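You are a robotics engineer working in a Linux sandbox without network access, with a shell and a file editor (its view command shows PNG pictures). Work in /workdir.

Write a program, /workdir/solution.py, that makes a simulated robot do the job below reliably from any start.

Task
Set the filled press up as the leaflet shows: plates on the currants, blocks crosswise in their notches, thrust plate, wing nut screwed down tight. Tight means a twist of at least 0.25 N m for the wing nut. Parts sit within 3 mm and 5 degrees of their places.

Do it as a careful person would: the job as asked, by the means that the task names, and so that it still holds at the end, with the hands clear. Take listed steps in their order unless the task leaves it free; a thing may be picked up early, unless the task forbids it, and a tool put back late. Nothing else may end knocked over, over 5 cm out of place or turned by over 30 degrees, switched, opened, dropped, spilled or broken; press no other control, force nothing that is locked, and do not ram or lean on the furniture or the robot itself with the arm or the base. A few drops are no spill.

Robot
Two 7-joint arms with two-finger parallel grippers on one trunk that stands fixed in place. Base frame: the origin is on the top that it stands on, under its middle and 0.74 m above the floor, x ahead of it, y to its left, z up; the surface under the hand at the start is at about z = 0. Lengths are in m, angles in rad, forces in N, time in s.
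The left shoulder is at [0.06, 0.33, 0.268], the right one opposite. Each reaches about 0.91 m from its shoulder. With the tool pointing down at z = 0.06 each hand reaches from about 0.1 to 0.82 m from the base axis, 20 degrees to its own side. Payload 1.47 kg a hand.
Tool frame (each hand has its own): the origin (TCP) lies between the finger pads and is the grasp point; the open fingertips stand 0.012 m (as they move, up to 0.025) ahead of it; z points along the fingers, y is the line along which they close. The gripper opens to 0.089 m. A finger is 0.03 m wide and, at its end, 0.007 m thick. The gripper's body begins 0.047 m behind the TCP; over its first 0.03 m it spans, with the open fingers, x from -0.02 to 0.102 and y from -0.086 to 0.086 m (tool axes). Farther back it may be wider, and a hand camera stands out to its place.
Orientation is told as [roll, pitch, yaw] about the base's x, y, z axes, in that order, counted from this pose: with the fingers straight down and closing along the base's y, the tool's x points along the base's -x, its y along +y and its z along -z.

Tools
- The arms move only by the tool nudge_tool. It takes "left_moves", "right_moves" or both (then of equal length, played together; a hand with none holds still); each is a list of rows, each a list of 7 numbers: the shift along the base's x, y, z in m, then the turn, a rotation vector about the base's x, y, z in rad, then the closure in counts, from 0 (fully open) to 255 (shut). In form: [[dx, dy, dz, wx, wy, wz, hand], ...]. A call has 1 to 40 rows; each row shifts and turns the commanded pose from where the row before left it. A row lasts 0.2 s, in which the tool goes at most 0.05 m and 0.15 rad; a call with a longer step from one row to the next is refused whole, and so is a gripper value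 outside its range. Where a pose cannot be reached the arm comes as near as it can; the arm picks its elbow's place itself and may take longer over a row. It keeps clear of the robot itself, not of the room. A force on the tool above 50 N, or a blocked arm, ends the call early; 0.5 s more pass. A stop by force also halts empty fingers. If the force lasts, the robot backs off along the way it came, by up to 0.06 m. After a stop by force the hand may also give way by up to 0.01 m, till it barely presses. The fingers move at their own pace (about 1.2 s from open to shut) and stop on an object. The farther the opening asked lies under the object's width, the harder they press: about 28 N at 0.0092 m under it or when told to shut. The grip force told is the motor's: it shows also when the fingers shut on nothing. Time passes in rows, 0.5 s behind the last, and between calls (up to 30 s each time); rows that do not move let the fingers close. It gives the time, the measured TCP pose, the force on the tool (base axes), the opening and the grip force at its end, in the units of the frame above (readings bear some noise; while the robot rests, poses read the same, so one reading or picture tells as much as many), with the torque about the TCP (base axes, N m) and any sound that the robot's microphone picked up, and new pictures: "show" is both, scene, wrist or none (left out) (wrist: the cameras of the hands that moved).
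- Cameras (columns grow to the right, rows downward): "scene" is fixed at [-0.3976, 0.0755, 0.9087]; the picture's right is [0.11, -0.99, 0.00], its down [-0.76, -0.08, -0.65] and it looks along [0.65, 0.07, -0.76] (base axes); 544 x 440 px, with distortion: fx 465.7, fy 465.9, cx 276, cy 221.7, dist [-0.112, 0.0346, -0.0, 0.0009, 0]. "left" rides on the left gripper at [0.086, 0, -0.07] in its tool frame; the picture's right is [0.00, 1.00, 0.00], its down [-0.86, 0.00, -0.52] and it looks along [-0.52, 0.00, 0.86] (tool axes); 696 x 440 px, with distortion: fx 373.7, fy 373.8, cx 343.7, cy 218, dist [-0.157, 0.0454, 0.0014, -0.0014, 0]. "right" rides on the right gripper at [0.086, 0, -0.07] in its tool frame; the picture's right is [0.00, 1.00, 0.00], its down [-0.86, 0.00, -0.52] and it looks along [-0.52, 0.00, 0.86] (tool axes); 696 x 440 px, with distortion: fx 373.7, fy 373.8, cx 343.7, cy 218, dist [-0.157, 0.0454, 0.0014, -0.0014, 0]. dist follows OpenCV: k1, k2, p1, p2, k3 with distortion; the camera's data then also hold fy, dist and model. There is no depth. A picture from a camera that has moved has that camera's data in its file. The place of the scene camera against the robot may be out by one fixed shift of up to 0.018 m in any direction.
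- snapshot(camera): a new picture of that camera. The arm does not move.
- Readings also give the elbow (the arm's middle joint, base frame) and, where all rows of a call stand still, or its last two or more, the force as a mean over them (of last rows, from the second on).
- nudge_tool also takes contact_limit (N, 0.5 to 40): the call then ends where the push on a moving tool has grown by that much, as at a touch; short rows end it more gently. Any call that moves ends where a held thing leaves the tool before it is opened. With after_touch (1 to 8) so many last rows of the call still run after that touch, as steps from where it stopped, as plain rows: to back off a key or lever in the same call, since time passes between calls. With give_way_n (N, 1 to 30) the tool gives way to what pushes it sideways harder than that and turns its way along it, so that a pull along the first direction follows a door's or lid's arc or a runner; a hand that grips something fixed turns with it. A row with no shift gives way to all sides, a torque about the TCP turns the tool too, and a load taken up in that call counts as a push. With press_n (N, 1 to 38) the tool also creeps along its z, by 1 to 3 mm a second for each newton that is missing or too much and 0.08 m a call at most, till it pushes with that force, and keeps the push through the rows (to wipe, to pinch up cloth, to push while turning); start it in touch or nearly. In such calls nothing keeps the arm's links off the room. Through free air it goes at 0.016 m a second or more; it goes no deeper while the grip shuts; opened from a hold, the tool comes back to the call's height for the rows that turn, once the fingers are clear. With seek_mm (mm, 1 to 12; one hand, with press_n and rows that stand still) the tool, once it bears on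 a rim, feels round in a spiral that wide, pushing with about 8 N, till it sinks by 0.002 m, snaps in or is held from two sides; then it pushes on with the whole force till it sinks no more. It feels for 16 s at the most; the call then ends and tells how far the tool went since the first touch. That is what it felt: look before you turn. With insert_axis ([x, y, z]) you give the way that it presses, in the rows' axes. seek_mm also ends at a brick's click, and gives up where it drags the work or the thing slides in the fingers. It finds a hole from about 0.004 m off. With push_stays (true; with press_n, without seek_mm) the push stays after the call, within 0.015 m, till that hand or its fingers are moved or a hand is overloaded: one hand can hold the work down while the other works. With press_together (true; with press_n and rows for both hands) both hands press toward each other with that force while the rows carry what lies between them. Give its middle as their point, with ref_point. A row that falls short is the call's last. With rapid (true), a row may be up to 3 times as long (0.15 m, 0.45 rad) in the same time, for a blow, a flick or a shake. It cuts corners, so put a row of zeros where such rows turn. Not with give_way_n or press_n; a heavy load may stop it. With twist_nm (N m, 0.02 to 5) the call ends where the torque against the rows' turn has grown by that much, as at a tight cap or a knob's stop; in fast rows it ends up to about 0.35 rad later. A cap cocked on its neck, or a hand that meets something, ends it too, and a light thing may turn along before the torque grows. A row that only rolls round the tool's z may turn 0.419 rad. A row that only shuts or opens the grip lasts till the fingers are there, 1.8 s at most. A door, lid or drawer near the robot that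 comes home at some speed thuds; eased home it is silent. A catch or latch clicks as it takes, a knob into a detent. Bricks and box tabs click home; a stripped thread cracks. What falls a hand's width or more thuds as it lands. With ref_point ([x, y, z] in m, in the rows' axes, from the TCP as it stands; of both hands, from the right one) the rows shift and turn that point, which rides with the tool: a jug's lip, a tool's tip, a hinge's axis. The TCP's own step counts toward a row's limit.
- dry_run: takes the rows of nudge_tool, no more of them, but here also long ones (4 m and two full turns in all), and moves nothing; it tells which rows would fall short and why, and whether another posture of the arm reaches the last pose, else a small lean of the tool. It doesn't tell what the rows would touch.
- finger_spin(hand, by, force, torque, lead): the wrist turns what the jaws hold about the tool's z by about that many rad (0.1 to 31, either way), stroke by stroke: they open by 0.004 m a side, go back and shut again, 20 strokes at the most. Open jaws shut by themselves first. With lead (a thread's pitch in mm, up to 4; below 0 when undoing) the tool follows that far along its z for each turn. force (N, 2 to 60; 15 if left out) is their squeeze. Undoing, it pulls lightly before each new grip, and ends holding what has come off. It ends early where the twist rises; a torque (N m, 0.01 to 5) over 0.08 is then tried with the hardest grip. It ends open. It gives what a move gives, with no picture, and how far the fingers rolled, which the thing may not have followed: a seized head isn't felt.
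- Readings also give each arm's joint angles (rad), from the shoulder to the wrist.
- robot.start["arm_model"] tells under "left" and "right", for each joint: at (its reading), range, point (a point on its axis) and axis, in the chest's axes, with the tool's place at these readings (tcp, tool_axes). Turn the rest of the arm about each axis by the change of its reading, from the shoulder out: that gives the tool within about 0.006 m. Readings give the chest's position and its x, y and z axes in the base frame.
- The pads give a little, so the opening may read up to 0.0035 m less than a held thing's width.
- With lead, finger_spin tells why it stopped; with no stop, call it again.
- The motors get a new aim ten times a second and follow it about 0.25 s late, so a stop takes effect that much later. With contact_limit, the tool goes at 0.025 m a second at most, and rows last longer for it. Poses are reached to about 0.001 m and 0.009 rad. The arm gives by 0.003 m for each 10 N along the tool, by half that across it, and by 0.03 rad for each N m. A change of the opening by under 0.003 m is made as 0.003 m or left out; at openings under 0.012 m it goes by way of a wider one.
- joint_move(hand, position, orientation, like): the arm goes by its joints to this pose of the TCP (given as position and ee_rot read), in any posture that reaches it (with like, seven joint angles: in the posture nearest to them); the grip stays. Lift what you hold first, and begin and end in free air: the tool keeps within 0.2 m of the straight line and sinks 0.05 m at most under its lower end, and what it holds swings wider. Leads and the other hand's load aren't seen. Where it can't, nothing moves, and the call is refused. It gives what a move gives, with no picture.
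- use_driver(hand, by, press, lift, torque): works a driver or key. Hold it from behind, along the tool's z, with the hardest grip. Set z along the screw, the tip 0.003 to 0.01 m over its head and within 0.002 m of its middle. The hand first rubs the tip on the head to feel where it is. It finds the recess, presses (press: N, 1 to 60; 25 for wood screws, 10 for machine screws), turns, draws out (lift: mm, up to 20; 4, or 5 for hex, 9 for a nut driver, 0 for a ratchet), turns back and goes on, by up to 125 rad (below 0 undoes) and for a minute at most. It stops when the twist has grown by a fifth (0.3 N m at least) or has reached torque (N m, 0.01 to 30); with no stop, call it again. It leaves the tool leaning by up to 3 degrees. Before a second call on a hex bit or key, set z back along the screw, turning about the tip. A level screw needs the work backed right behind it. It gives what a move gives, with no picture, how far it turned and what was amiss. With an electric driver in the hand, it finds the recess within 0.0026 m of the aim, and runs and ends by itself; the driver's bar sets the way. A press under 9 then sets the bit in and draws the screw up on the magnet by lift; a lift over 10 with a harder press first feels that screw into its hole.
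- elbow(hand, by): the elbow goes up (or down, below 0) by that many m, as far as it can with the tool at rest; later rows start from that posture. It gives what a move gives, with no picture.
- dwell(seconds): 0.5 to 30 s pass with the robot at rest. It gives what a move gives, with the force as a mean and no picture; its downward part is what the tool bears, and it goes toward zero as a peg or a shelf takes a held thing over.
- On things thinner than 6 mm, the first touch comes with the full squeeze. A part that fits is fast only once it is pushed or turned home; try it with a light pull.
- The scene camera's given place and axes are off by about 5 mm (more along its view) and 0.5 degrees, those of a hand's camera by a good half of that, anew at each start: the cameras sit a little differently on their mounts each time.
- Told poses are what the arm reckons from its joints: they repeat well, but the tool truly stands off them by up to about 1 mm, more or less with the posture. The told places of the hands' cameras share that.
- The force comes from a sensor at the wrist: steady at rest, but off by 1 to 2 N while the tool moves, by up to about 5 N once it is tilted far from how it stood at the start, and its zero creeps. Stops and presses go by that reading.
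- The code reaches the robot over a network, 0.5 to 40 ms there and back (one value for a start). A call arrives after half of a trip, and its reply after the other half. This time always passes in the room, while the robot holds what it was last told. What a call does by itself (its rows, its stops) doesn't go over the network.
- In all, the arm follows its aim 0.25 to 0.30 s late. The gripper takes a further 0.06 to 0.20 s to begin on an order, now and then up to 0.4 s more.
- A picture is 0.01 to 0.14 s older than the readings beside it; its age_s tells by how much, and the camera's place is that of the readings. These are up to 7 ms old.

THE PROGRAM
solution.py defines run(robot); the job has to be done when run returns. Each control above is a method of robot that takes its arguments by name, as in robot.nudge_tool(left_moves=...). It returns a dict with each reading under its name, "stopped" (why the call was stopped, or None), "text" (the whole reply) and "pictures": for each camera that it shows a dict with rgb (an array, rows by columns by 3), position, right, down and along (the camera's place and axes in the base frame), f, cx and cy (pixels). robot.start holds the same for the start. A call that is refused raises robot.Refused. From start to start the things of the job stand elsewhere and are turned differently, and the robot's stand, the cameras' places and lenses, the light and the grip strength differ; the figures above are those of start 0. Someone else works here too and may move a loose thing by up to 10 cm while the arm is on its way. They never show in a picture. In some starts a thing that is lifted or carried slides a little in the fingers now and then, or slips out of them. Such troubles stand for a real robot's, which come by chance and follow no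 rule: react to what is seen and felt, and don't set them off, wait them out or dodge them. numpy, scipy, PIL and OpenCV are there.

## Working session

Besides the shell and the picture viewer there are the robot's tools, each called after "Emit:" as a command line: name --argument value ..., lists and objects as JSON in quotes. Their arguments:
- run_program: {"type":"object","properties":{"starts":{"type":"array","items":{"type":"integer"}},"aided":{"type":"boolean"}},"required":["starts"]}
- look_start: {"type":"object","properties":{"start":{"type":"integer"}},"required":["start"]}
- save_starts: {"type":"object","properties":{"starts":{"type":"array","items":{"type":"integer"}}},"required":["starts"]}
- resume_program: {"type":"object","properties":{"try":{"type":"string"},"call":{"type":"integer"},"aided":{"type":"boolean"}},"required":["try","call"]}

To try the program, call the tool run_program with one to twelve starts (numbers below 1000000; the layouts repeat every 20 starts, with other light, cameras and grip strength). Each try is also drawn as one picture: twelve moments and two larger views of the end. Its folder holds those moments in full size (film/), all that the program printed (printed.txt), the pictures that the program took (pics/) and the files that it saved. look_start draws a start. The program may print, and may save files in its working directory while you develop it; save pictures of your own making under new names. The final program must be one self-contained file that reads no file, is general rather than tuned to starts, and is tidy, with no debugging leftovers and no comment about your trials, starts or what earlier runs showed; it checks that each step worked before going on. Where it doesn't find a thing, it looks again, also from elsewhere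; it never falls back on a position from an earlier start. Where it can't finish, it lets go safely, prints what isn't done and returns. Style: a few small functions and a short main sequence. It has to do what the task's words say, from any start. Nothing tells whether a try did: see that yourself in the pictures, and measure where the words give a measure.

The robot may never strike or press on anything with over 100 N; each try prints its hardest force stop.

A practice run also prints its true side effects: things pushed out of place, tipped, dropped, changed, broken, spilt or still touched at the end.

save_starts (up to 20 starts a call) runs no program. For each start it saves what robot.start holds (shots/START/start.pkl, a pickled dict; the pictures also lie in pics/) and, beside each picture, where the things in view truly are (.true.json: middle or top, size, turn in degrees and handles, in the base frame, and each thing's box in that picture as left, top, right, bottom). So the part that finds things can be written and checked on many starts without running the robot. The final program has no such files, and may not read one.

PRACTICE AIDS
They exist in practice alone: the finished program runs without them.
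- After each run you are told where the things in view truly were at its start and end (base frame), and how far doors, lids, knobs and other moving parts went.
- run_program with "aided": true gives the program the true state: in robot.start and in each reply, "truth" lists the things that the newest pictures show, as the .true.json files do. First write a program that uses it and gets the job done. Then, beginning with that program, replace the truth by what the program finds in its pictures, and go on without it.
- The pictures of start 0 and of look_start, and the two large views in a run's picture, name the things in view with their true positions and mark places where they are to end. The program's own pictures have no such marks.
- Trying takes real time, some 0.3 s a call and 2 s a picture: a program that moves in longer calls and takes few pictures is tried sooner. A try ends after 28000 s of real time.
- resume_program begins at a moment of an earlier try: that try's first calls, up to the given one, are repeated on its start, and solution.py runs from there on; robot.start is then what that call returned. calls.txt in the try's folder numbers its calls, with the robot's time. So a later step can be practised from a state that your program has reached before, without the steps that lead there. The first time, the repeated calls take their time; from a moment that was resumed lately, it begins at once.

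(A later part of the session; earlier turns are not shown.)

```bash
cd /workdir; cat src/e_motion.py src/f_bench.py
```

```text
LEVERS = np.array([0.7, 0.7, 0.4, 0.55, 0.3, 0.3, 0.12])      # how far each joint moves the arm, m per rad
Option = collections.namedtuple('Option', 'cost label posture')


class Arm:
    """One arm: its readings, its camera, and moves that keep clear of everything the bench knows."""

    def __init__(self, bench, hand):
        self.bench, self.hand, self.linkage = bench, hand, Linkage(bench.state, hand)
        self.lens = inv(self.tool()) @ camera_of(bench.state['pictures'][hand])
        self.rest = np.array([0.9 * np.sign(self.linkage.shoulder[1]) * self.linkage.sense, -0.5, 0, 0.8, 0, 1.9, 0])
        self.closure, self.parked, self.trail = 0, False, []
        self.held, self.held_width = None, 0.0      # held is a Part in the tool frame

    def reading(self, name):
        return np.array(self.bench.state[f'{self.hand}_{name}'])

    def tool(self):
        return pose(*self.reading('position'), *self.reading('ee_rot')[::-1]) @ DOWN

    def other(self):
        return next(arm for arm in self.bench.arms if arm is not self)

    def on_tool(self, opening=None):
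        """Balls that cover the hand and what it holds; with an opening given, the empty hand."""
        hand = hand_balls(opening or self.reading('grip_width'))
        if opening or not self.held:
            return hand
        return np.vstack([hand, np.pad(self.held.points(), ((0, 0), (0, 1)), constant_values=0.002)])

    def balls(self, resting=False):
        posture = self.rest if resting else self.reading('joint angles')
        middles, radii = self.linkage.balls(posture[None], self.on_tool())
        return np.c_[middles[0], radii]

    def view(self):
        """The newest picture of this hand's camera."""
        blind = placed(self.tool(), finger_solids(self.reading('grip_width')))
        return View(self.bench.state['pictures'][self.hand], self.tool() @ self.lens, blind,
                    np.vstack([self.balls()[:12], self.other().balls()[:len(ARM_BALLS)]]))

    def look(self):
        self.rows([np.zeros(6)], show='wrist')
        return self.view()

    def gaps(self, postures, solids, opening=None, alone=False):
        """For each posture, the gap from each moving ball to each solid and to each other ball."""
        middles, radii = self.linkage.balls(postures, self.on_tool(opening))
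        others = self.other().balls(resting=alone)
        middles = middles.astype(np.float32)
        balls = np.concatenate([middles[:, :9], np.tile(np.float32(others[:, :3]), (len(middles), 1, 1))], axis=1)
        apart = (middles ** 2).sum(2)[..., None] + (balls ** 2).sum(2)[:, None] - 2 * middles @ balls.swapaxes(1, 2)
        gaps = [np.sqrt(abs(apart)) - np.float32(np.r_[radii[:9], others[:, 3]])]
        gaps[0][:, :len(ARM_BALLS) - 5, :9] = 1
        gaps += [distance(middles, [np.float32(faces)])[..., None] for faces in solids]
        return (np.concatenate(gaps, axis=2) - np.float32(radii[:, None]))[:, 5:]

    def options(self, ways, solids, opening=None, alone=False):
        """Those of the ways, pairs of a label and a list of tool poses, that the arm can go; the roomiest first.

        Each option has the posture at the way's first pose. With alone, the other arm is taken to be parked.
        """
        if not ways:
            return []
        paths, now = np.array([path for _, path in ways]), self.reading('joint angles')
        index = np.repeat(np.arange(len(paths)), 3)
        postures = np.vstack([self.linkage.guesses(path[0]) for path in paths])
        first, cost = postures, abs(postures[:, 2] - now[2]) if self.held else 0.3 * abs(postures[:, 2])
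        for stage in range(paths.shape[1]):
            postures, good = self.linkage.solve(paths[index, stage], postures)
            first = postures if stage == 0 else first
            index, postures, first, cost = index[good], postures[good], first[good], cost[good]
            if not len(index):
                return []
            gaps = self.gaps(postures, solids, opening, alone)
            links, hand = gaps[:, :len(ARM_BALLS) - 5].min((1, 2)), gaps[:, len(ARM_BALLS) - 5:].min((1, 2))
            cost = cost + 8 * np.maximum(0.04 - links, 0) + 15 * np.maximum((0.008 if stage else 0.03) - hand, 0)
            cost = cost + np.maximum(abs(postures[:, [3, 6]] - [1.65, 0]) - [1.15, 2.5], 0).sum(1)
            good = (links > 0.008) & (hand > (0.012 if stage == 0 else -0.001))
            index, postures, first, cost = index[good], postures[good], first[good], cost[good]
            if not len(index):
                return []
        cost = cost + 0.1 * abs(first - now) @ LEVERS
        return [Option(cost[best], ways[index[best]][0], first[best]) for best in np.argsort(cost)]

    def stopovers(self, end):
        """Postures near one end of a route: with the tool raised straight, raised and shifted at random, and folded up."""
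        tool = self.linkage.tools(end[None])[0]
        out = (tool[:3, 3] - self.linkage.shoulder) * [1, 1, 0]
        tools = [shifted(tool, out * pull * (0.4 / norm(out) - 1) + [0, 0, max(0.06, level - tool[2, 3])])
                 for level, pull in itertools.product((0, 0.25, 0.35, 0.48), (0, 0.5, 1))]
        draws = np.random.default_rng(0).uniform(-1, 1, (80, 6)) * np.linspace(0.2, 1, 80)[:, None]
        tools += [shifted(tool, [0.2 * x, 0.2 * y, 0.05 + 0.3 * abs(z)]) @ pose(0, 0, 0, yaw, 0.5 * pitch, 0.5 * roll)
                  for x, y, z, yaw, pitch, roll in draws]
        postures, good = self.linkage.solve(tools, [end] * len(tools))
        return np.vstack([postures[good], np.r_[end[0], self.rest[1:]], np.r_[end[0], self.rest[1:4], end[4:]]])

    def route(self, goal):
        """Postures that lead to the goal with room all the way; none if there is no such way."""
        ends = np.array([self.reading('joint angles'), goal])
        nodes, solids = np.vstack([ends, *self.trail, *map(self.stopovers, ends)]), self.bench.obstacles()
        at_ends = self.gaps(ends, solids).min(0)

        def penalties(postures):
            gaps = self.gaps(postures, solids)
            room = np.where(gaps < at_ends - 0.004, gaps, 1).min((1, 2))
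            return np.where(room > 0.012, 30 * np.maximum(0.04 - room, 0), np.inf)

        lengths, penalty = abs(nodes[:, None] - nodes) @ LEVERS + 0.1, penalties(nodes)
        costs, checked, best = lengths + np.maximum.outer(penalty, penalty), set(), (np.inf, [])
        while len(checked) < 250:
            least, towards = dijkstra(costs, indices=1, return_predecessors=True)
            if best[0] <= least[0] + 1e-6 + 0.02 * len(checked):
                break
            way = [0]
            while way[-1] != 1:
                way.append(towards[way[-1]])
            for a, b in set(zip(way, way[1:])) - checked:
                checked.add((a, b))
                costs[a, b] = costs[b, a] = lengths[a, b] + penalties(np.linspace(nodes[a], nodes[b], int(lengths[a, b] / 0.02))).max()
            best = min(best, (costs[way[:-1], way[1:]].sum(), way))
        return list(nodes[best[1]])

    def swing(self, posture):
        x, y, z, yaw, pitch, roll = numbers(self.linkage.tools(posture[None])[0] @ DOWN).tolist()
        return self.bench.call('joint_move', hand=self.hand, position=[x, y, z], orientation=[roll, pitch, yaw],
                               like=posture.tolist())

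    def follow(self, route):
        """Goes along a route, gently if it carries something; tells whether it was stopped."""
        def cut(size):
            return [posture for a, b in zip(route, route[1:]) for posture in np.linspace(a, b, int(size(abs(b - a))) + 2)[1:]]

        self.parked, self.trail = False, route
        if not self.held:
            return any(map(self.swing, cut(lambda turns: turns[:5].max() / 1.1)))
        if abs(route[-1] - route[0])[[2, 4]].max() > 0.3:
            return any(map(self.swing, cut(lambda turns: turns @ LEVERS / 0.2)))
        tools = [self.tool(), *self.linkage.tools(np.array(cut(lambda turns: max(turns @ LEVERS / 0.04, turns.sum() / 0.13))))]
        return self.rows([step_between(a, b) for a, b in zip(tools, tools[1:])])

    def travel(self, options):
        """Goes to the first of the options that a route leads to, and gives its label."""
        for option in options[:12]:
            route = self.route(option.posture)
            with contextlib.suppress(self.bench.robot.Refused):
                if route and self.follow(route):
                    raise Trouble(f'the {self.hand} arm was stopped on its way')
                if route:
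                    return option.label
        if options and not (self.held or self.parked or options[0].posture is self.rest):
            self.park()
            return self.travel(options)
        raise Trouble(f'the {self.hand} arm finds no clear way')

    def rows(self, steps, **how):
        """Runs rows of shift and turn; tells whether they were stopped."""
        rows = [[*map(float, step), self.closure] for step in steps]
        return any(self.bench.call('nudge_tool', **{self.hand + '_moves': rows[first:first + 40]}, **how)
                   for first in range(0, len(rows), 40))

    def move(self, step, pace=0.02, **how):
        """A straight move by at most pace a row; tells whether it was stopped."""
        step = np.pad(step, (0, 6 - len(step)))
        count = int(max(norm(step[:3]) / pace, norm(step[3:]) / 0.12)) + 1
        return self.rows([step / count] * count, **how)

    def glide(self, goal, pace=0.02, **how):
        return self.move(step_between(self.tool(), goal), pace, **how)

    def back_off(self, way, pace=0.02):
        self.glide(self.tool() @ pose(z=-way), pace)

    def fingers(self, opening):
        self.closure = int(round(255 * max(0, 1 - opening / 0.089)))
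        self.rows([np.zeros(6)])

    def park(self):
        """Folds the arm up over its own base, turned outward."""
        if not self.parked:
            self.travel([Option(0, None, self.rest)])
        self.parked = True


# ---------------------------------------------------------------- the bench

class Bench:
    """The robot and all that it has seen: the fixed things, the loose parts and the stack on the press."""

    def __init__(self, robot):
        self.robot, self.state = robot, robot.start
        self.arms = [Arm(self, 'left'), Arm(self, 'right')]
        self.main, self.press = self.arms[0], None
        self.room, self.loose, self.stack, self.open_slots = list(MAST), [], [], []
        self.on_table, self.tried = [], []      # points where the table is known to be; tool poses of grips that failed

    def call(self, control, **arguments):
        """Works a control, and tells whether it was stopped. Raises Trouble if a held part has been lost."""
        self.state = getattr(self.robot, control)(**arguments)
        for arm in self.arms:
            if arm.held and arm.reading('grip_width') < arm.held_width - 0.005:
                lost, arm.held = arm.held, None
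                x, y = (arm.tool() @ lost.place)[:2, 3]
                self.loose.append(Part(lost.kind, pose(x, y, RIM * (norm(self.press[:2, 3] - [x, y]) < 0.11)), sure=False))
                print('SLIP', lost.kind.name, N, mm(arm.tool() @ lost.place))  # DEBUG
                raise Trouble(f'the {lost.kind.name} slipped out of the fingers')
        return bool(self.state['stopped'])

    def standing(self):
        """Everything but the table and the loose parts."""
        press = [] if self.press is None else placed(self.press, PRESS)
        return self.room + press + [faces for part in self.stack for faces in part.solids()]

    def on_press(self, part):
        x, y, z = carry(inv(self.press), part.points().mean(0))
        return np.hypot(x, y) < 0.11 and z > 0.1

    def obstacles(self, but=None):
        rim = [] if self.press is None else placed(self.press, [cylinder(0.086, 0, RIM)])
        return [TABLE] + rim + self.standing() + [faces for part in self.loose if part is not but for faces in part.solids()]

    def notice(self, views, wanted=None, fallen=None):
        """Brings the list of loose parts up to date with pictures, which have to show the wanted part.

        The fallen part is looked for all round its place, in any attitude.
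        """
        solids, (eye, along) = self.standing(), views[0].camera[:3, [3, 2]].T
        middle, span = (fallen.place[:3, 3], 0.3) if fallen else (eye + along * eye[2] / max(-along[2], 0.6), min(0.5, 1.3 * eye[2]))
        plain = [part for part in self.loose if part is wanted or part.sure and any(
            norm((part.place - view.camera)[:3, 3]) < 0.5 and view.shows(part.points() + [0, 0, 0.002], solids).mean() > 0.9
            for view in views)]
        self.loose = [part for part in self.loose if part not in plain and part is not fallen]
        found = [seen for kind in KINDS for seen in spot(views, kind, middle, span, solids)]
        for part in plain + [fallen] * bool(fallen):
            flat = part.place[2, 2] > 0.999 and abs(part.place[2, 3]) < 0.001
            place, share = fit(views, part.kind, part.place, ON_TABLE if flat else ANYHOW, solids)
            if flat and share <= 0.5 and part is wanted:
                place, share = fit(views, part.kind, part.place, ANYHOW, solids)
            if share > 0.5:
                part.place = place
                found.append((1.1, share, part))
            elif part not in (wanted, fallen) and agreement(views, colour_clues, part.kind.colour, part.points(), solids).mean() > 0.3:
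                found.append((0.8, 0.5, part))
        if fallen:
            fallen.sure = True
            found += [(1, share, Part(kind, place)) for kind, slot in self.open_slots
                      for place, share in [fit(views, kind, slot, ANYHOW, solids)] if share > 0.65]
            found += hunt(views, fallen.kind, middle, solids + [faces for _, share, part in found if share > 0.7 for faces in part.solids()])
        for match, share, part in sorted(found, key=lambda seen: -0.5 * seen[0] - seen[1]):
            near = min(norm(part.place[:3, 3] - arm.linkage.shoulder) for arm in self.arms) < 0.95
            if near and match + share > 1.25 and not any(part.overlaps(other) for other in self.loose + self.stack):
                self.loose.append(part)
                self.on_table.append(part.place[:2, 3])


def find_furniture(bench):
    """Finds the press, the leaflet and the wall behind it; turns the hands to look round until it has.

    Gives the leaflet's pose and each hand's pictures.
    """
    picture = bench.robot.snapshot(camera='scene')['pictures']['scene']
    scene = View(picture, camera_of(picture), balls=np.vstack([arm.balls() for arm in bench.arms]))
    taken = {arm: [arm.look()] for arm in bench.arms}
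    spins = [-1.3 * np.sign(arm.reading('joint angles')[6]) * np.eye(7)[6] for arm in bench.arms]
    for turns in (2, 1, 1):
        for arm, spin in list(zip(bench.arms, spins)) * turns:
            arm.swing(arm.reading('joint angles') + spin)
            taken[arm].append(arm.look())
        views = sum(taken.values(), [scene])
        sure, press = search(views, PRESS_PATTERN, (0.4, 0), 0.55, 0.005, [0], MAST)[0]
        plain, leaflet = search(views, LEAFLET_PATTERN, (0.5, 0), 0.75, 0.008, all_round(90), MAST + placed(press, PRESS))[0]
        print('furniture', sure, plain)  # DEBUG
        if sure > 0.4 and plain > 0.95:
            break
    if sure < 0.4 or plain < 0.8:
        raise Trouble('the press and its leaflet are not to be seen')
    bench.press, bench.room = press, placed(leaflet, LEAFLET.solids) + MAST
    yaws = numbers(leaflet)[3] + np.radians(np.arange(-25, 26))
    sure, wall = search(views[1:], WALL_PATTERN, leaflet[:2, 3], 0.8, 0.006, yaws, bench.standing())[0]
    print('wall', sure, mm(inv(wall) @ press))  # DEBUG
    bench.room += placed(wall, [WALL] if sure > 0.4 else [])
    bench.main = min(bench.arms, key=lambda arm: norm(arm.linkage.shoulder - press[:3, 3]) - 0.1 * (arm.hand == 'left'))
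    bench.on_table = [press[:2, 3], leaflet[:2, 3]] + [arm.linkage.shoulder[:2] for arm in bench.arms]
    return leaflet, taken


def fit_staves(views, press, spread, solids=()):
    """The share of the staves' edges that fit, the press's pose, and the error of the camera's mount."""
    solids = list(solids) + placed(press, [SPINDLE])
    shown = [(view, STAVES[view.shows(carry(press, STAVES[:, 0]), solids), :2]) for view in views]
    shown = [(view, pairs) for view, pairs in shown if len(pairs) > 0.12 * len(STAVES)]

    def projected(values):
        place, mount = press @ pose(*values[:4]), pose(*values[4:])
        return [view.project(carry(place, pairs), view.camera @ mount) for view, pairs in shown]

    if not shown:
        return 0.0, press, pose()
    values, share = align(projected, [view.channel('wood edge') for view, _ in shown], spread, (10, 7, 5, 3, 2, 2))
    return share, press @ pose(*values[:4]), pose(*values[4:])


def remount(arm, views, mount):
    """Corrects a hand's camera, and its pictures, for the error of its mount."""
    arm.lens = arm.lens @ mount
    for view in views:
        view.camera = view.camera @ mount


def measure_press(bench, earlier):
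    """Looks at the press from all sides, for its exact pose and for how the main hand's camera truly sits."""
    arm, views = bench.main, []
    bearing = np.arctan2(*(bench.press[:2, 3] - arm.linkage.shoulder[:2])[::-1])
    for turn, height in zip(np.linspace(-2.6, 2.6, 6), (0.4, 0.29) * 3):
        ways = [(None, [pose(*bench.press[:2, 3], height, bearing + turn) @ HALF_TURN @ DOWN])]
        arm.travel(arm.options(ways, bench.obstacles()))
        views.append(arm.look())
    centre = search(views, PRESS_PATTERN, bench.press[:2, 3], 0.13, 0.002, [0])[0][1]
    share, press, mount = max((fit_staves(views, centre @ pose(yaw=yaw), [0.005, 0.005, 1e-6, 0.05] + [0.005] * 6)
                               for yaw in all_round(5, 20)), key=lambda found: found[0])
    print('press', '%.2f' % share, mm(press), 'mount', mm(mount))  # DEBUG
    if share < 0.6:
        raise Trouble('the staves of the basket cannot be made out')
    remount(arm, earlier + views, mount)
    bench.press = max((press @ pose(yaw=yaw) for yaw in all_round(20)),
                      key=lambda place: resemblance(views, SPOUT_PATTERN, place, placed(press, PRESS[:3])))
    print('  turned', mm(bench.press))  # DEBUG
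    return views


def survey(bench):
    """Finds the fixed things and the loose parts."""
    leaflet, taken = find_furniture(bench)
    other = bench.main.other()
    other.park()
    views = taken[other] + taken[bench.main] + measure_press(bench, taken[bench.main])
    share, _, mount = fit_staves(taken[other], bench.press, [1e-6] * 4 + [0.003] * 6)
    print('other', '%.2f' % share, mm(mount))  # DEBUG
    remount(other, taken[other], mount if share > 0.75 else pose())
    leaflet = refine(views, LEAFLET, leaflet, (0.01, 0.01, 1e-6, 0.04), bench.standing()[1:], (14, 9, 6, 4))[0]
    bench.room[:1] = placed(leaflet, LEAFLET.solids)
    for view in views:
        bench.notice([view])
    print('survey', sorted(part.kind.name[-5:] for part in bench.loose))  # DEBUG
    dump(bench, 'survey')  # DEBUG
    return True


def look_at(bench, arm, point, bearings):
    """A close picture of a point from one of these sides; none if the arm can't get there."""
    ways = [(3 * (height + back), [pose(*point, bearing) @ pose(back, 0, height) @ HALF_TURN @ DOWN])
            for bearing in bearings for height, back in ((0.18, 0.04), (0.28, 0.02), (0.18, 0.16), (0.3, 0.1), (0.25, 0.25))]
    options = sorted(arm.options(ways, bench.obstacles()), key=lambda option: option.cost + option.label)
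    if not any(arm.route(option.posture) for option in options[:6]):
        return []
    arm.travel(options)
    return [arm.look()]


def examine(bench, doubtful):
    """Looks from four sides at where a part may be, and lists what lies there, whichever way up."""
    for arm in (bench.main, bench.main.other()):
        arm.other().park()
        arm.fingers(0.089)
        views = [view for side in all_round(4) for view in look_at(bench, arm, doubtful.place[:3, 3], side + all_round(3, 4))]
        if len(views) > 1:
            dump(bench, 'examine', views)  # DEBUG
            bench.notice(views, fallen=doubtful)
            print('  examined', [mm(p.place) for p in bench.loose if p.kind is doubtful.kind])  # DEBUG
            return
    bench.loose = [part for part in bench.loose if part is not doubtful]


def look_around(bench, kind):
    """Searches the press and the table round it until a part of this kind is listed."""
    spots = [pose(z=RIM)] + [pose(yaw=bearing) @ pose(radius) for radius, count in ((0.28, 6), (0.55, 10)) for bearing in all_round(count)]
    for place in bench.press @ np.array(spots):
        if distance(place[:3, 3] + [0, 0, 0.4], bench.room) > 0.05:
            examine(bench, Part(kind, place))
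        if any(part.kind is kind for part in bench.loose):
            return
    raise Impasse(f'a {kind.name} is nowhere to be seen')
```

```bash
cd /workdir; cat src/g_handling.py src/h_task.py
```

```text
# ---------------------------------------------------------------- moving parts

def opening_for(grip):
    return grip.width + 0.014


def approach(place, grip):
    """The tool's way to a grip: where it sees the whole part from, where it slows down, and the grip itself."""
    tool = place @ grip.hold @ pose(z=0.018, roll=grip.lean) @ pose(z=-0.018)
    return [tool @ pose(inv(grip.hold)[0, 3], 0, -0.09), tool @ pose(z=-0.035), tool]


def ways_to_take(arm, choices, solids, alone=True):
    """The arm's options among pairs of a part's place and a grip; those with the fingers down come first."""
    options = [option._replace(cost=option.cost + (place @ grip.hold)[2, 2] + 1 + 3 * abs(grip.lean))
               for opening in {opening_for(grip) for _, grip in choices}
               for option in arm.options([(choice, approach(*choice)) for choice in choices if opening_for(choice[1]) == opening],
                                         solids, opening, alone) for place, grip in [option.label]]
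    return sorted(options, key=lambda option: option.cost)


def ways_to(bench, arm, part, grips):
    choices = [(part.place, grip) for grip in grips if (part.place @ grip.hold)[2, 2] < -0.3
               and sum(abs(part.place @ grip.hold - tool).max() < 0.05 for tool in bench.tried) < 2]
    return ways_to_take(arm, choices, bench.obstacles(part))


def release(arm):
    arm.held = None
    arm.fingers(min(arm.held_width + 0.012, 0.089))
    arm.back_off(0.03, 0.01)
    arm.back_off(0.07)


def close_on(arm, kind, place, grip):
    """Goes the rest of an approach and shuts the fingers; backs off if the part is not between them."""
    hover, low, tool = approach(place, grip)
    arm.held_width = grip.width
    arm.fingers(opening_for(grip))
    blocked = arm.glide(low) or arm.glide(tool, 0.005, contact_limit=5)
    if not blocked:
        arm.fingers(0)
    print('  closed', blocked, arm.reading('grip_width'), grip.width)  # DEBUG
    if blocked or abs(arm.reading('grip_width') - grip.width) > max(0.005, 0.16 * grip.width):
        release(arm)
        raise Trouble(f'the {kind.name} was not between the fingers')
    arm.held = Part(kind, max((inv(grip.hold) @ turn for turn in kind.turns), key=lambda held: held[1, 1]))
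    arm.held_width = arm.reading('grip_width')


def measure_held(arm, solids=()):
    """Sees how the part sits in the fingers now, if the camera shows it."""
    view, part = arm.look(), arm.held
    square, askew = (fit([view], part.kind, arm.tool() @ part.place, freedom, solids) for freedom in (IN_HAND, ANYHOW))
    place, share = askew if askew[1] > square[1] + 0.12 else square
    print('  held', mm(DOWN @ inv(arm.tool()) @ place), 'share %.2f' % share)  # DEBUG
    dump(arm.bench, 'held')  # DEBUG
    part.sure = share > 0.4
    if part.sure:
        part.place = inv(arm.tool()) @ place
    return view


def drift(bench, view, solids):
    """How the press seems displaced in a close picture: the error of the arm's reckoning in this posture."""
    stack = [faces for part in bench.stack for faces in part.solids()]
    share, press, _ = fit_staves([view], bench.press, [0.001, 0.001, 0.001, 0.003] + [1e-6] * 6, stack + solids)
    print('  drift %.2f' % share, mm(inv(bench.press) @ press))  # DEBUG
    return press @ inv(bench.press) if share > 0.5 and norm((press - bench.press)[:3, 3]) < 0.003 else pose()


def let_go(bench, arm, *slots):
    """Lets go of the held part, and sees where it has come to rest: where it was held, or in the slot below."""
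    part = arm.held
    part.place, part.sure = arm.tool() @ part.place, False
    bench.loose.append(part)
    release(arm)
    view = arm.look()
    place, share = max((fit([view], part.kind, start, ANYHOW, placed(bench.press, [SPINDLE])) for start in (part.place, *slots)),
                       key=lambda fitted: fitted[1])
    part.place, part.sure = inv(drift(bench, view, placed(place, part.kind.solids))) @ place, share > 0.5
    print('  lies', mm(inv(bench.press) @ part.place), 'share %.2f' % share, mm(part.place))  # DEBUG
    dump(bench, 'placed')  # DEBUG


def look_again(bench, arm, part):
    """The part as the hand above it sees it now; raises Trouble if it is not where it was thought to be."""
    expected, count = Part(part.kind, part.place, sure=False), len(bench.loose)
    bench.notice([arm.look()], part)
    dump(bench, 'hover')  # DEBUG
    for seen, turn in itertools.product(bench.loose, part.kind.turns):
        if seen.kind is part.kind and norm(step_between(expected.place, seen.place @ turn) * [10, 10, 10, 1, 1, 1]) < 0.3:
            seen.place = seen.place @ turn
            print('  seen', mm(seen.place), 'was off by', mm(inv(expected.place) @ seen.place))  # DEBUG
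            return seen
    if len(bench.loose) < count:
        bench.loose.append(expected)
    raise Trouble(f'the {part.kind.name} is no longer where it was')


def grasp(bench, arm, part, grips):
    """Takes a loose part with one of the grips, and lifts it."""
    arm.other().park()
    arm.fingers(0.05)
    grip = arm.travel(ways_to(bench, arm, part, grips))[1]
    bench.tried.append(part.place @ grip.hold)
    part = look_again(bench, arm, part)
    grips = [grip._replace(hold=grip.hold @ pose(z=-back)) for back in (0, 0.002, 0.004)]
    grips = [grip for grip in grips if ways_to_take(arm, [(part.place, grip)], bench.obstacles(part))]
    if not grips:
        raise Trouble(f'the {part.kind.name} needs another grip')
    part.sure = False
    close_on(arm, part.kind, part.place, grips[0])
    bench.tried.pop()
    bench.loose.remove(part)
    if not bench.on_press(part):
        arm.back_off(0.035, 0.01)
    elif arm.move([0, 0, SPINDLE_TOP + 0.02 - part.points()[:, 2].min()], 0.005, contact_limit=10):
        let_go(bench, arm)
        raise Trouble(f'the {part.kind.name} is caught on the press')
    measure_held(arm)


def room_at(bench, spots, but=None):
    """How much bare table there is round each spot; the table is known to reach a little beyond where things have stood."""
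    fence = ConvexHull(bench.on_table).equations
    rooms = [distance(spots, bench.obstacles(but)[1:]), 0.07 - (spots[:, :2] @ fence[:, :2].T + fence[:, 2]).max(1)]
    return np.min(rooms + [norm((spots - arm.linkage.shoulder)[:, :2], axis=1) - 0.12 for arm in bench.arms], axis=0)


def free_places(bench, kind):
    """Places on the bare table, with the main hand's cost of taking a part there."""
    spots = carry(bench.press, np.vstack([arc(radius, 0.02, count=25)[1:] for radius in (0.21, 0.27, 0.33, 0.39)]))
    crowding = {(x, y): 40 * max(0.085 - room, 0) for (x, y, _), room in zip(spots, room_at(bench, spots)) if room > 0.055}
    choices = [(pose(x, y, 0, yaw), kind.holds[0]) for x, y in crowding for yaw in all_round(6)]
    return {id(place): (place, cost + crowding[tuple(place[:2, 3])])
            for cost, (place, _), _ in reversed(ways_to_take(bench.main, choices, bench.obstacles()))}.values()


def put_aside(bench, arm):
    """Sets the held part down on the table within the main hand's reach, upright if the grip allows it."""
    arm.other().park()
    part, places = arm.held, free_places(bench, arm.held.kind)
    for rest in part.kind.rests:
        tools = [(place @ turn @ rest @ inv(part.place), cost) for place, cost in places for turn in part.kind.turns[:2]]
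        ways = [((tool, cost), [shifted(tool, [0, 0, 0.06]), shifted(tool, [0, 0, 0.004]), tool @ pose(z=-0.1)])
                for tool, cost in tools]
        options = sorted(arm.options(ways, bench.obstacles()), key=lambda option: option.cost + 2 * option.label[1])
        if options:
            break
    else:
        hand_over(bench, arm)
        raise Trouble(f'the {arm.hand} hand found no place for the {part.kind.name}')
    arm.glide(shifted(arm.travel(options)[0], [0, 0, 0.06]))
    measure_held(arm)
    arm.move([0, 0, -0.08], 0.002, contact_limit=3)
    let_go(bench, arm)


def fit_together(one, other):
    """Whether a hand can come to the other grip while the one is held."""
    balls, coming = hand_balls(one.width + 0.012), hand_balls(opening_for(other))
    gaps = norm(carry(one.hold, balls[:, :3])[:, None] - carry(other.hold, coming[:, :3]), axis=-1)
    return (gaps - balls[:, 3:] - coming[:, 3]).min() > 0.002 and one.hold[:3, 2] @ other.hold[:3, 2] < 0.4 and not other.lean


def meetings(giver, grip):
    """Places in the air for the held part at which each hand comes from its own side."""
    ends = np.array([arm.linkage.shoulder for arm in (giver, giver.other())])
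    across = unit(ends[1] - ends[0])
    facing = Rotation.align_vectors([across], [unit(giver.held.place[2, :3] - grip.hold[:3, 2])])[0]
    for x, y, z, roll in itertools.product((0.2, 0.32), (-0.2, -0.1, 0, 0.1, 0.2), (-0.13, -0.05, 0.08), all_round(8)):
        place = pose(*ends.mean(0) + [x, y, z])
        place[:3, :3] = (Rotation.from_rotvec(roll * across) * facing).as_matrix()
        yield place, grip


def hand_over(bench, giver):
    """Passes the held part to the other hand, which takes it by its upper side."""
    taker, part = giver.other(), giver.held
    grips = [grip for grip in part.kind.tops if fit_together(Grip(inv(part.place), giver.held_width, 0), grip)]
    taking = ways_to_take(taker, [choice for grip in grips for choice in meetings(giver, grip)], bench.obstacles())
    ways = [(cost + 3 * place[2, 3] + (norm((place - bench.press)[:2, 3]) < 0.17), [place @ inv(part.place)]) for cost, (place, _), _ in taking]
    giving = giver.options(sorted(ways, key=lambda way: way[0])[:400], bench.obstacles())
    taker.fingers(0.05)
    for option in sorted(giving, key=lambda option: option.cost + option.label)[:18:3]:
        if giver.route(option.posture):
            giver.travel([option])
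            measure_held(giver)
            options = ways_to_take(taker, [(giver.tool() @ part.place, grip) for grip in grips], bench.obstacles(), alone=False)
            if any(taker.route(option.posture) for option in options[:6]):
                grip = taker.travel(options)[1]
                measure_held(giver)
                dump(bench, 'meet')  # DEBUG
                close_on(taker, part.kind, giver.tool() @ part.place, grip)
                release(giver)
                measure_held(taker)
                return
    raise Trouble(f'the hands find no way to turn the {part.kind.name} over')


def pushes(bench, part):
    """Ways for the shut fingers to push a part along the table, each labelled with the room gained, its start and its shift."""
    points = part.points()
    for yaw in numbers(part.place)[3] + all_round(16):
        frame = pose(*points.mean(0)[:2], 0.008, yaw)
        rooms = [room_at(bench, points + way * frame[:3, 0], part).min() for way in (0, 0.02, 0.05, 0.09)]
        behind, shift = frame @ pose(carry(inv(frame), points)[:, 0].min() - 0.02), 0.1 * frame[:3, 0]
        for turn, pitch in itertools.product(all_round(4), (0, 0.5)) if min(rooms) >= min(rooms[0], 0.002) else ():
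            for spin in all_round(4):
                start = behind @ pose(yaw=turn, pitch=pitch) @ pose(z=fingertip(0), yaw=spin) @ DOWN
                yield (rooms[-1], start, shift), [start @ pose(z=-0.08), start, shifted(start, shift)]


def shove(bench, part):
    """Pushes a part that no grip can get at into the open."""
    ways = [] if bench.on_press(part) else list(pushes(bench, part))
    choices = [(arm, sorted(options, key=lambda option: option.cost - 40 * option.label[0]))
               for arm in bench.arms for options in [arm.options(ways, bench.obstacles(part), 0.001, alone=True)] if options]
    part.sure = False
    if not choices:
        raise Trouble(f'neither hand can get at the {part.kind.name}')
    arm, options = min(choices, key=lambda choice: choice[1][0].cost - 40 * choice[1][0].label[0])
    arm.other().park()
    arm.fingers(0)
    _, start, shift = arm.travel(options)
    print('SHOVE', arm.hand, mm(part.place), mm(start @ DOWN), shift)  # DEBUG
    if not arm.glide(start, 0.005, contact_limit=5):
        arm.move(shift, 0.005, contact_limit=8)
        arm.move(-0.1 * shift)
    arm.back_off(0.08)


def bring_near(bench, parts):
    """Sets one of the parts upright within the main hand's reach; one that lies tipped over goes by both hands."""
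    for tipped in (False, True):
        choices = []
        for arm, part in itertools.product(bench.arms, parts):
            tops = part.kind.tops
            grips = [grip for grip in part.kind.grips if any(fit_together(grip, top) for top in tops)] if tipped else tops
            choices += [(option.cost, arm, part, grips) for option in ways_to(bench, arm, part, grips)[:1]]
        if choices:
            _, arm, part, grips = min(choices, key=lambda choice: choice[0])
            print('BRING', arm.hand, part.kind.name, 'tipped' * tipped, mm(part.place), N)  # DEBUG
            grasp(bench, arm, part, grips)
            if tipped:
                hand_over(bench, arm)
            return put_aside(bench, arm.other() if tipped else arm)
    return shove(bench, parts[0])


# ---------------------------------------------------------------- the job

STROKE, PLAY = np.pi, 0.6       # how far one stroke turns the nut, and how far the fingers turn before they meet its wings
TWIST = 0.55                    # N m, with some to spare


def attempt(bench, step, *arguments):
    """Repeats a step until it reports success, putting right what went wrong in between."""
    for _ in range(24):
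        try:
            for arm in bench.arms:
                if arm.held:
                    put_aside(bench, arm)
            for part in [part for part in bench.loose if not part.sure]:
                examine(bench, part)
            if step(bench, *arguments):
                return
        except (Trouble, bench.robot.Refused) as trouble:
            print(f'Trying again: {trouble}.')
            dump(bench, 'trouble')  # DEBUG
    raise Impasse('the step keeps failing')


def take(bench, kind):
    """Gets a part of this kind into the main hand; tells whether it has, or has only had to prepare for it."""
    if not any(part.kind is kind for part in bench.loose):
        look_around(bench, kind)
    parts = list(filter(bench.on_press, bench.loose)) or [part for part in bench.loose if part.kind is kind]
    choices = [(option.cost, part) for part in parts if part.kind is kind
               for option in ways_to(bench, bench.main, part, kind.holds)[:1]]
    print('TAKE', kind.name, N, len(parts), len(choices))  # DEBUG
    if choices:
        grasp(bench, bench.main, min(choices, key=lambda choice: choice[0])[1], kind.holds)
    else:
        bring_near(bench, parts)
    return bool(choices)


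def lower_onto(bench, slots, turns=(0,)):
    """Brings the held part over one of the slots and lowers it till it touches; the tool keeps room for the turns."""
    arm, part = bench.main, bench.main.held
    above = 0.018 if part.kind.colour == 'wood' else SPINDLE_TOP + 0.008 - slots[0][2, 3]
    aside = 0.012 * (part.kind is PLATE)        # clear of the spindle until the plate's cut-out is lined up with it
    ways = [(slot, [slot @ pose(0, 2 * aside, above + 0.018) @ inv(part.place)]
             + [slot @ pose(yaw=turn) @ inv(part.place) for turn in turns]) for slot in slots]
    slot = arm.travel(arm.options(ways, bench.room))
    measure_held(arm, placed(bench.press, [SPINDLE]))
    arm.glide(slot @ pose(0, aside, above) @ inv(part.place), 0.01)
    view = measure_held(arm, placed(bench.press, [SPINDLE]))
    if not part.sure:
        raise Trouble(f'the {part.kind.name} cannot be made out in the fingers')
    seen = drift(bench, view, placed(arm.tool(), part.solids())) @ slot
    for _ in range(2):
        arm.glide(seen @ pose(z=above) @ inv(part.place), 0.004, contact_limit=4)
    touched = arm.move([0, 0, -above - 0.008], 0.001, contact_limit=3)
    print('  down', touched, mm(inv(seen) @ arm.tool() @ part.place), arm.reading('wrist_force'), arm.reading('torque'), N)  # DEBUG
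    return slot


def fill(bench, kind, slots):
    """Puts one more part into a slot; tells whether all slots were already filled."""
    for part in [part for part in bench.loose if part.kind is kind and any(map(part.sits_in, slots))]:
        bench.loose.remove(part)
        bench.stack.append(part)
    empty = [slot for slot in slots if not any(part.sits_in(slot) for part in bench.stack if part.kind is kind)]
    bench.open_slots = [(kind, slot) for slot in empty]
    if empty and take(bench, kind):
        let_go(bench, bench.main, lower_onto(bench, [slot @ turn for slot in empty for turn in kind.turns]))
    return not empty


def turn_nut(bench, angle, step, **how):
    """Turns the hand clockwise about the spindle; tells whether it was stopped."""
    arm, count = bench.main, int(abs(angle) / step) + 1
    return arm.rows([[0, 0, 0, 0, 0, -angle / count]] * count, **how)


def start_nut(bench, slot):
    """Sets the held nut on the spindle, turns it in, and tries with a light pull that the thread has taken it."""
    arm = bench.main
    lower_onto(bench, [slot @ pose(yaw=yaw) for yaw in all_round(24)], np.linspace(0, -STROKE - PLAY, 4))
    axis = ((arm.tool() @ arm.held.place) - arm.tool())[:3, 3] * [1, 1, 0]
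    jammed = turn_nut(bench, STROKE, 0.135, press_n=4, ref_point=axis.tolist(), twist_nm=0.15)
    print('  turned in', jammed, mm(inv(bench.press) @ arm.tool() @ arm.held.place), arm.reading('torque'), N)  # DEBUG
    if jammed:
        turn_nut(bench, -STROKE, 0.135, ref_point=axis.tolist())
    before = arm.tool()
    caught = arm.move([0, 0, 0.006], 0.0005, contact_limit=7) or arm.tool()[2, 3] < before[2, 3] + 0.002
    print('  caught', caught, mm(inv(bench.press) @ arm.tool() @ arm.held.place), arm.reading('wrist_force'), N)  # DEBUG
    if not caught and not arm.move([0, 0, 0.03], 0.002, contact_limit=5):
        raise Trouble('the thread did not take the wing nut')
    arm.glide(before, 0.002)
    let_go(bench, arm)


def see_nut(bench, nut):
    """Finds the nut on the spindle, however far it has been turned."""
    view, spindle = bench.main.look(), placed(bench.press, [SPINDLE])
    starts = [bench.press @ pose(z=z, yaw=yaw) for yaw in all_round(20, 2) for z in SPINDLE_TOP - np.array([0.006, 0.016])]
    start = max((refine([view], NUT, start, ANYHOW[0], spindle, (9, 5, 3, 2)) for start in starts), key=lambda fitted: fitted[1])[0]
    nut.place, share = fit([view], NUT, start, ANYHOW, spindle)
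    print('  nut', mm(inv(bench.press) @ nut.place), '%.2f' % share, N)  # DEBUG
    dump(bench, 'nut')  # DEBUG
    nut.sure = share > 0.5 and nut.sits_in(starts[0])
    if not nut.sure:
        raise Trouble('the wing nut is not to be seen on the spindle')
    return numbers(nut.place)


def screw_down(bench, nut, seat):
    """Drives the nut's wings round with the open fingers, stroke by stroke, until it is tight on its seat."""
    arm, over = bench.main, [0, 0, 0.05]
    yaw = see_nut(bench, nut)[3] - 0.36
    tools = [pose(*bench.press[:2, 3], seat + 0.029, yaw + half) @ DOWN for half in (0, np.pi)]
    arm.fingers(0.056)
    tool = arm.travel(arm.options([(tool, [shifted(tool, over)] + [tool @ pose(yaw=turn) for turn in np.linspace(0, STROKE + PLAY, 4)])
                                   for tool in tools], bench.room))
    for _ in range(20):
        arm.glide(shifted(tool, over))
        if arm.glide(tool, 0.005, contact_limit=5):
            arm.back_off(0.08)
            raise Trouble('the fingers came down on the wing nut')
        if turn_nut(bench, STROKE + PLAY, 0.145, twist_nm=0.25):
            break
        turn_nut(bench, -PLAY, 0.31)
        arm.move(over)
        turn_nut(bench, -STROKE, 0.4)
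    slack = arm.reading('torque')[2]
    for _ in range(24):
        arm.rows([[0, 0, 0, 0, 0, -0.025]] * 2 + [np.zeros(6)] * 2)
        twist = arm.reading('torque')[2]
        if twist > TWIST:
            break
    print('  twist', slack, twist, _, N)  # DEBUG
    turn_nut(bench, -0.4, 0.1)
    arm.back_off(0.08)
    return abs(see_nut(bench, nut)[2] - seat) < 0.003 and twist > TWIST


def fasten(bench, seat):
    """Starts the nut on the spindle or, once it is there, screws it down; tells whether it is tight."""
    slot = bench.press @ pose(z=SPINDLE_TOP - 0.004)
    bench.open_slots = [(NUT, slot @ pose(z=-0.006, yaw=yaw)) for yaw in all_round(8, 2)]
    for part in bench.loose:
        if part.kind is NUT and part.sits_in(slot):
            return screw_down(bench, part, seat)
    if take(bench, NUT):
        start_nut(bench, slot)
    return False


def build(bench):
    """Does the steps of the job in their order, and yields after each."""
    def pair(level, yaw):
        return [bench.press @ pose(z=level, yaw=yaw + half) @ pose(y=NOTCH) for half in (0, np.pi)]

    yield attempt(bench, fill, PLATE, pair(CURRANTS, 0))
    level = np.mean([part.place[2, 3] for part in bench.stack]) + PLATE.height
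    for layer in (1, 2, 3):
        yield attempt(bench, fill, BLOCK, pair(level - LAP, layer * np.pi / 2))
        level += BLOCK.height - LAP
    yield attempt(bench, fill, THRUST, [bench.press @ pose(z=level)])
    yield attempt(bench, fasten, level + THRUST.height)


def withdraw(bench):
    """Sets down what the hands still hold, and takes them away from the work."""
    for arm in bench.arms:
        with contextlib.suppress(Trouble, Impasse, bench.robot.Refused):
            if arm.held:
                put_aside(bench, arm)
            arm.park()


def run(robot):
    bench = Bench(robot)
    to_do = ['the plates', 'the first layer of blocks', 'the second layer', 'the third layer', 'the thrust plate', 'the wing nut']
    try:
        attempt(bench, survey)
        for _ in build(bench):
            to_do.pop(0)
        print('The press is set up and the wing nut is tight.')
    except (Impasse, Trouble, robot.Refused) as trouble:
        print(f'Not done: {", ".join(to_do)}; {trouble}.')
    withdraw(bench)
```

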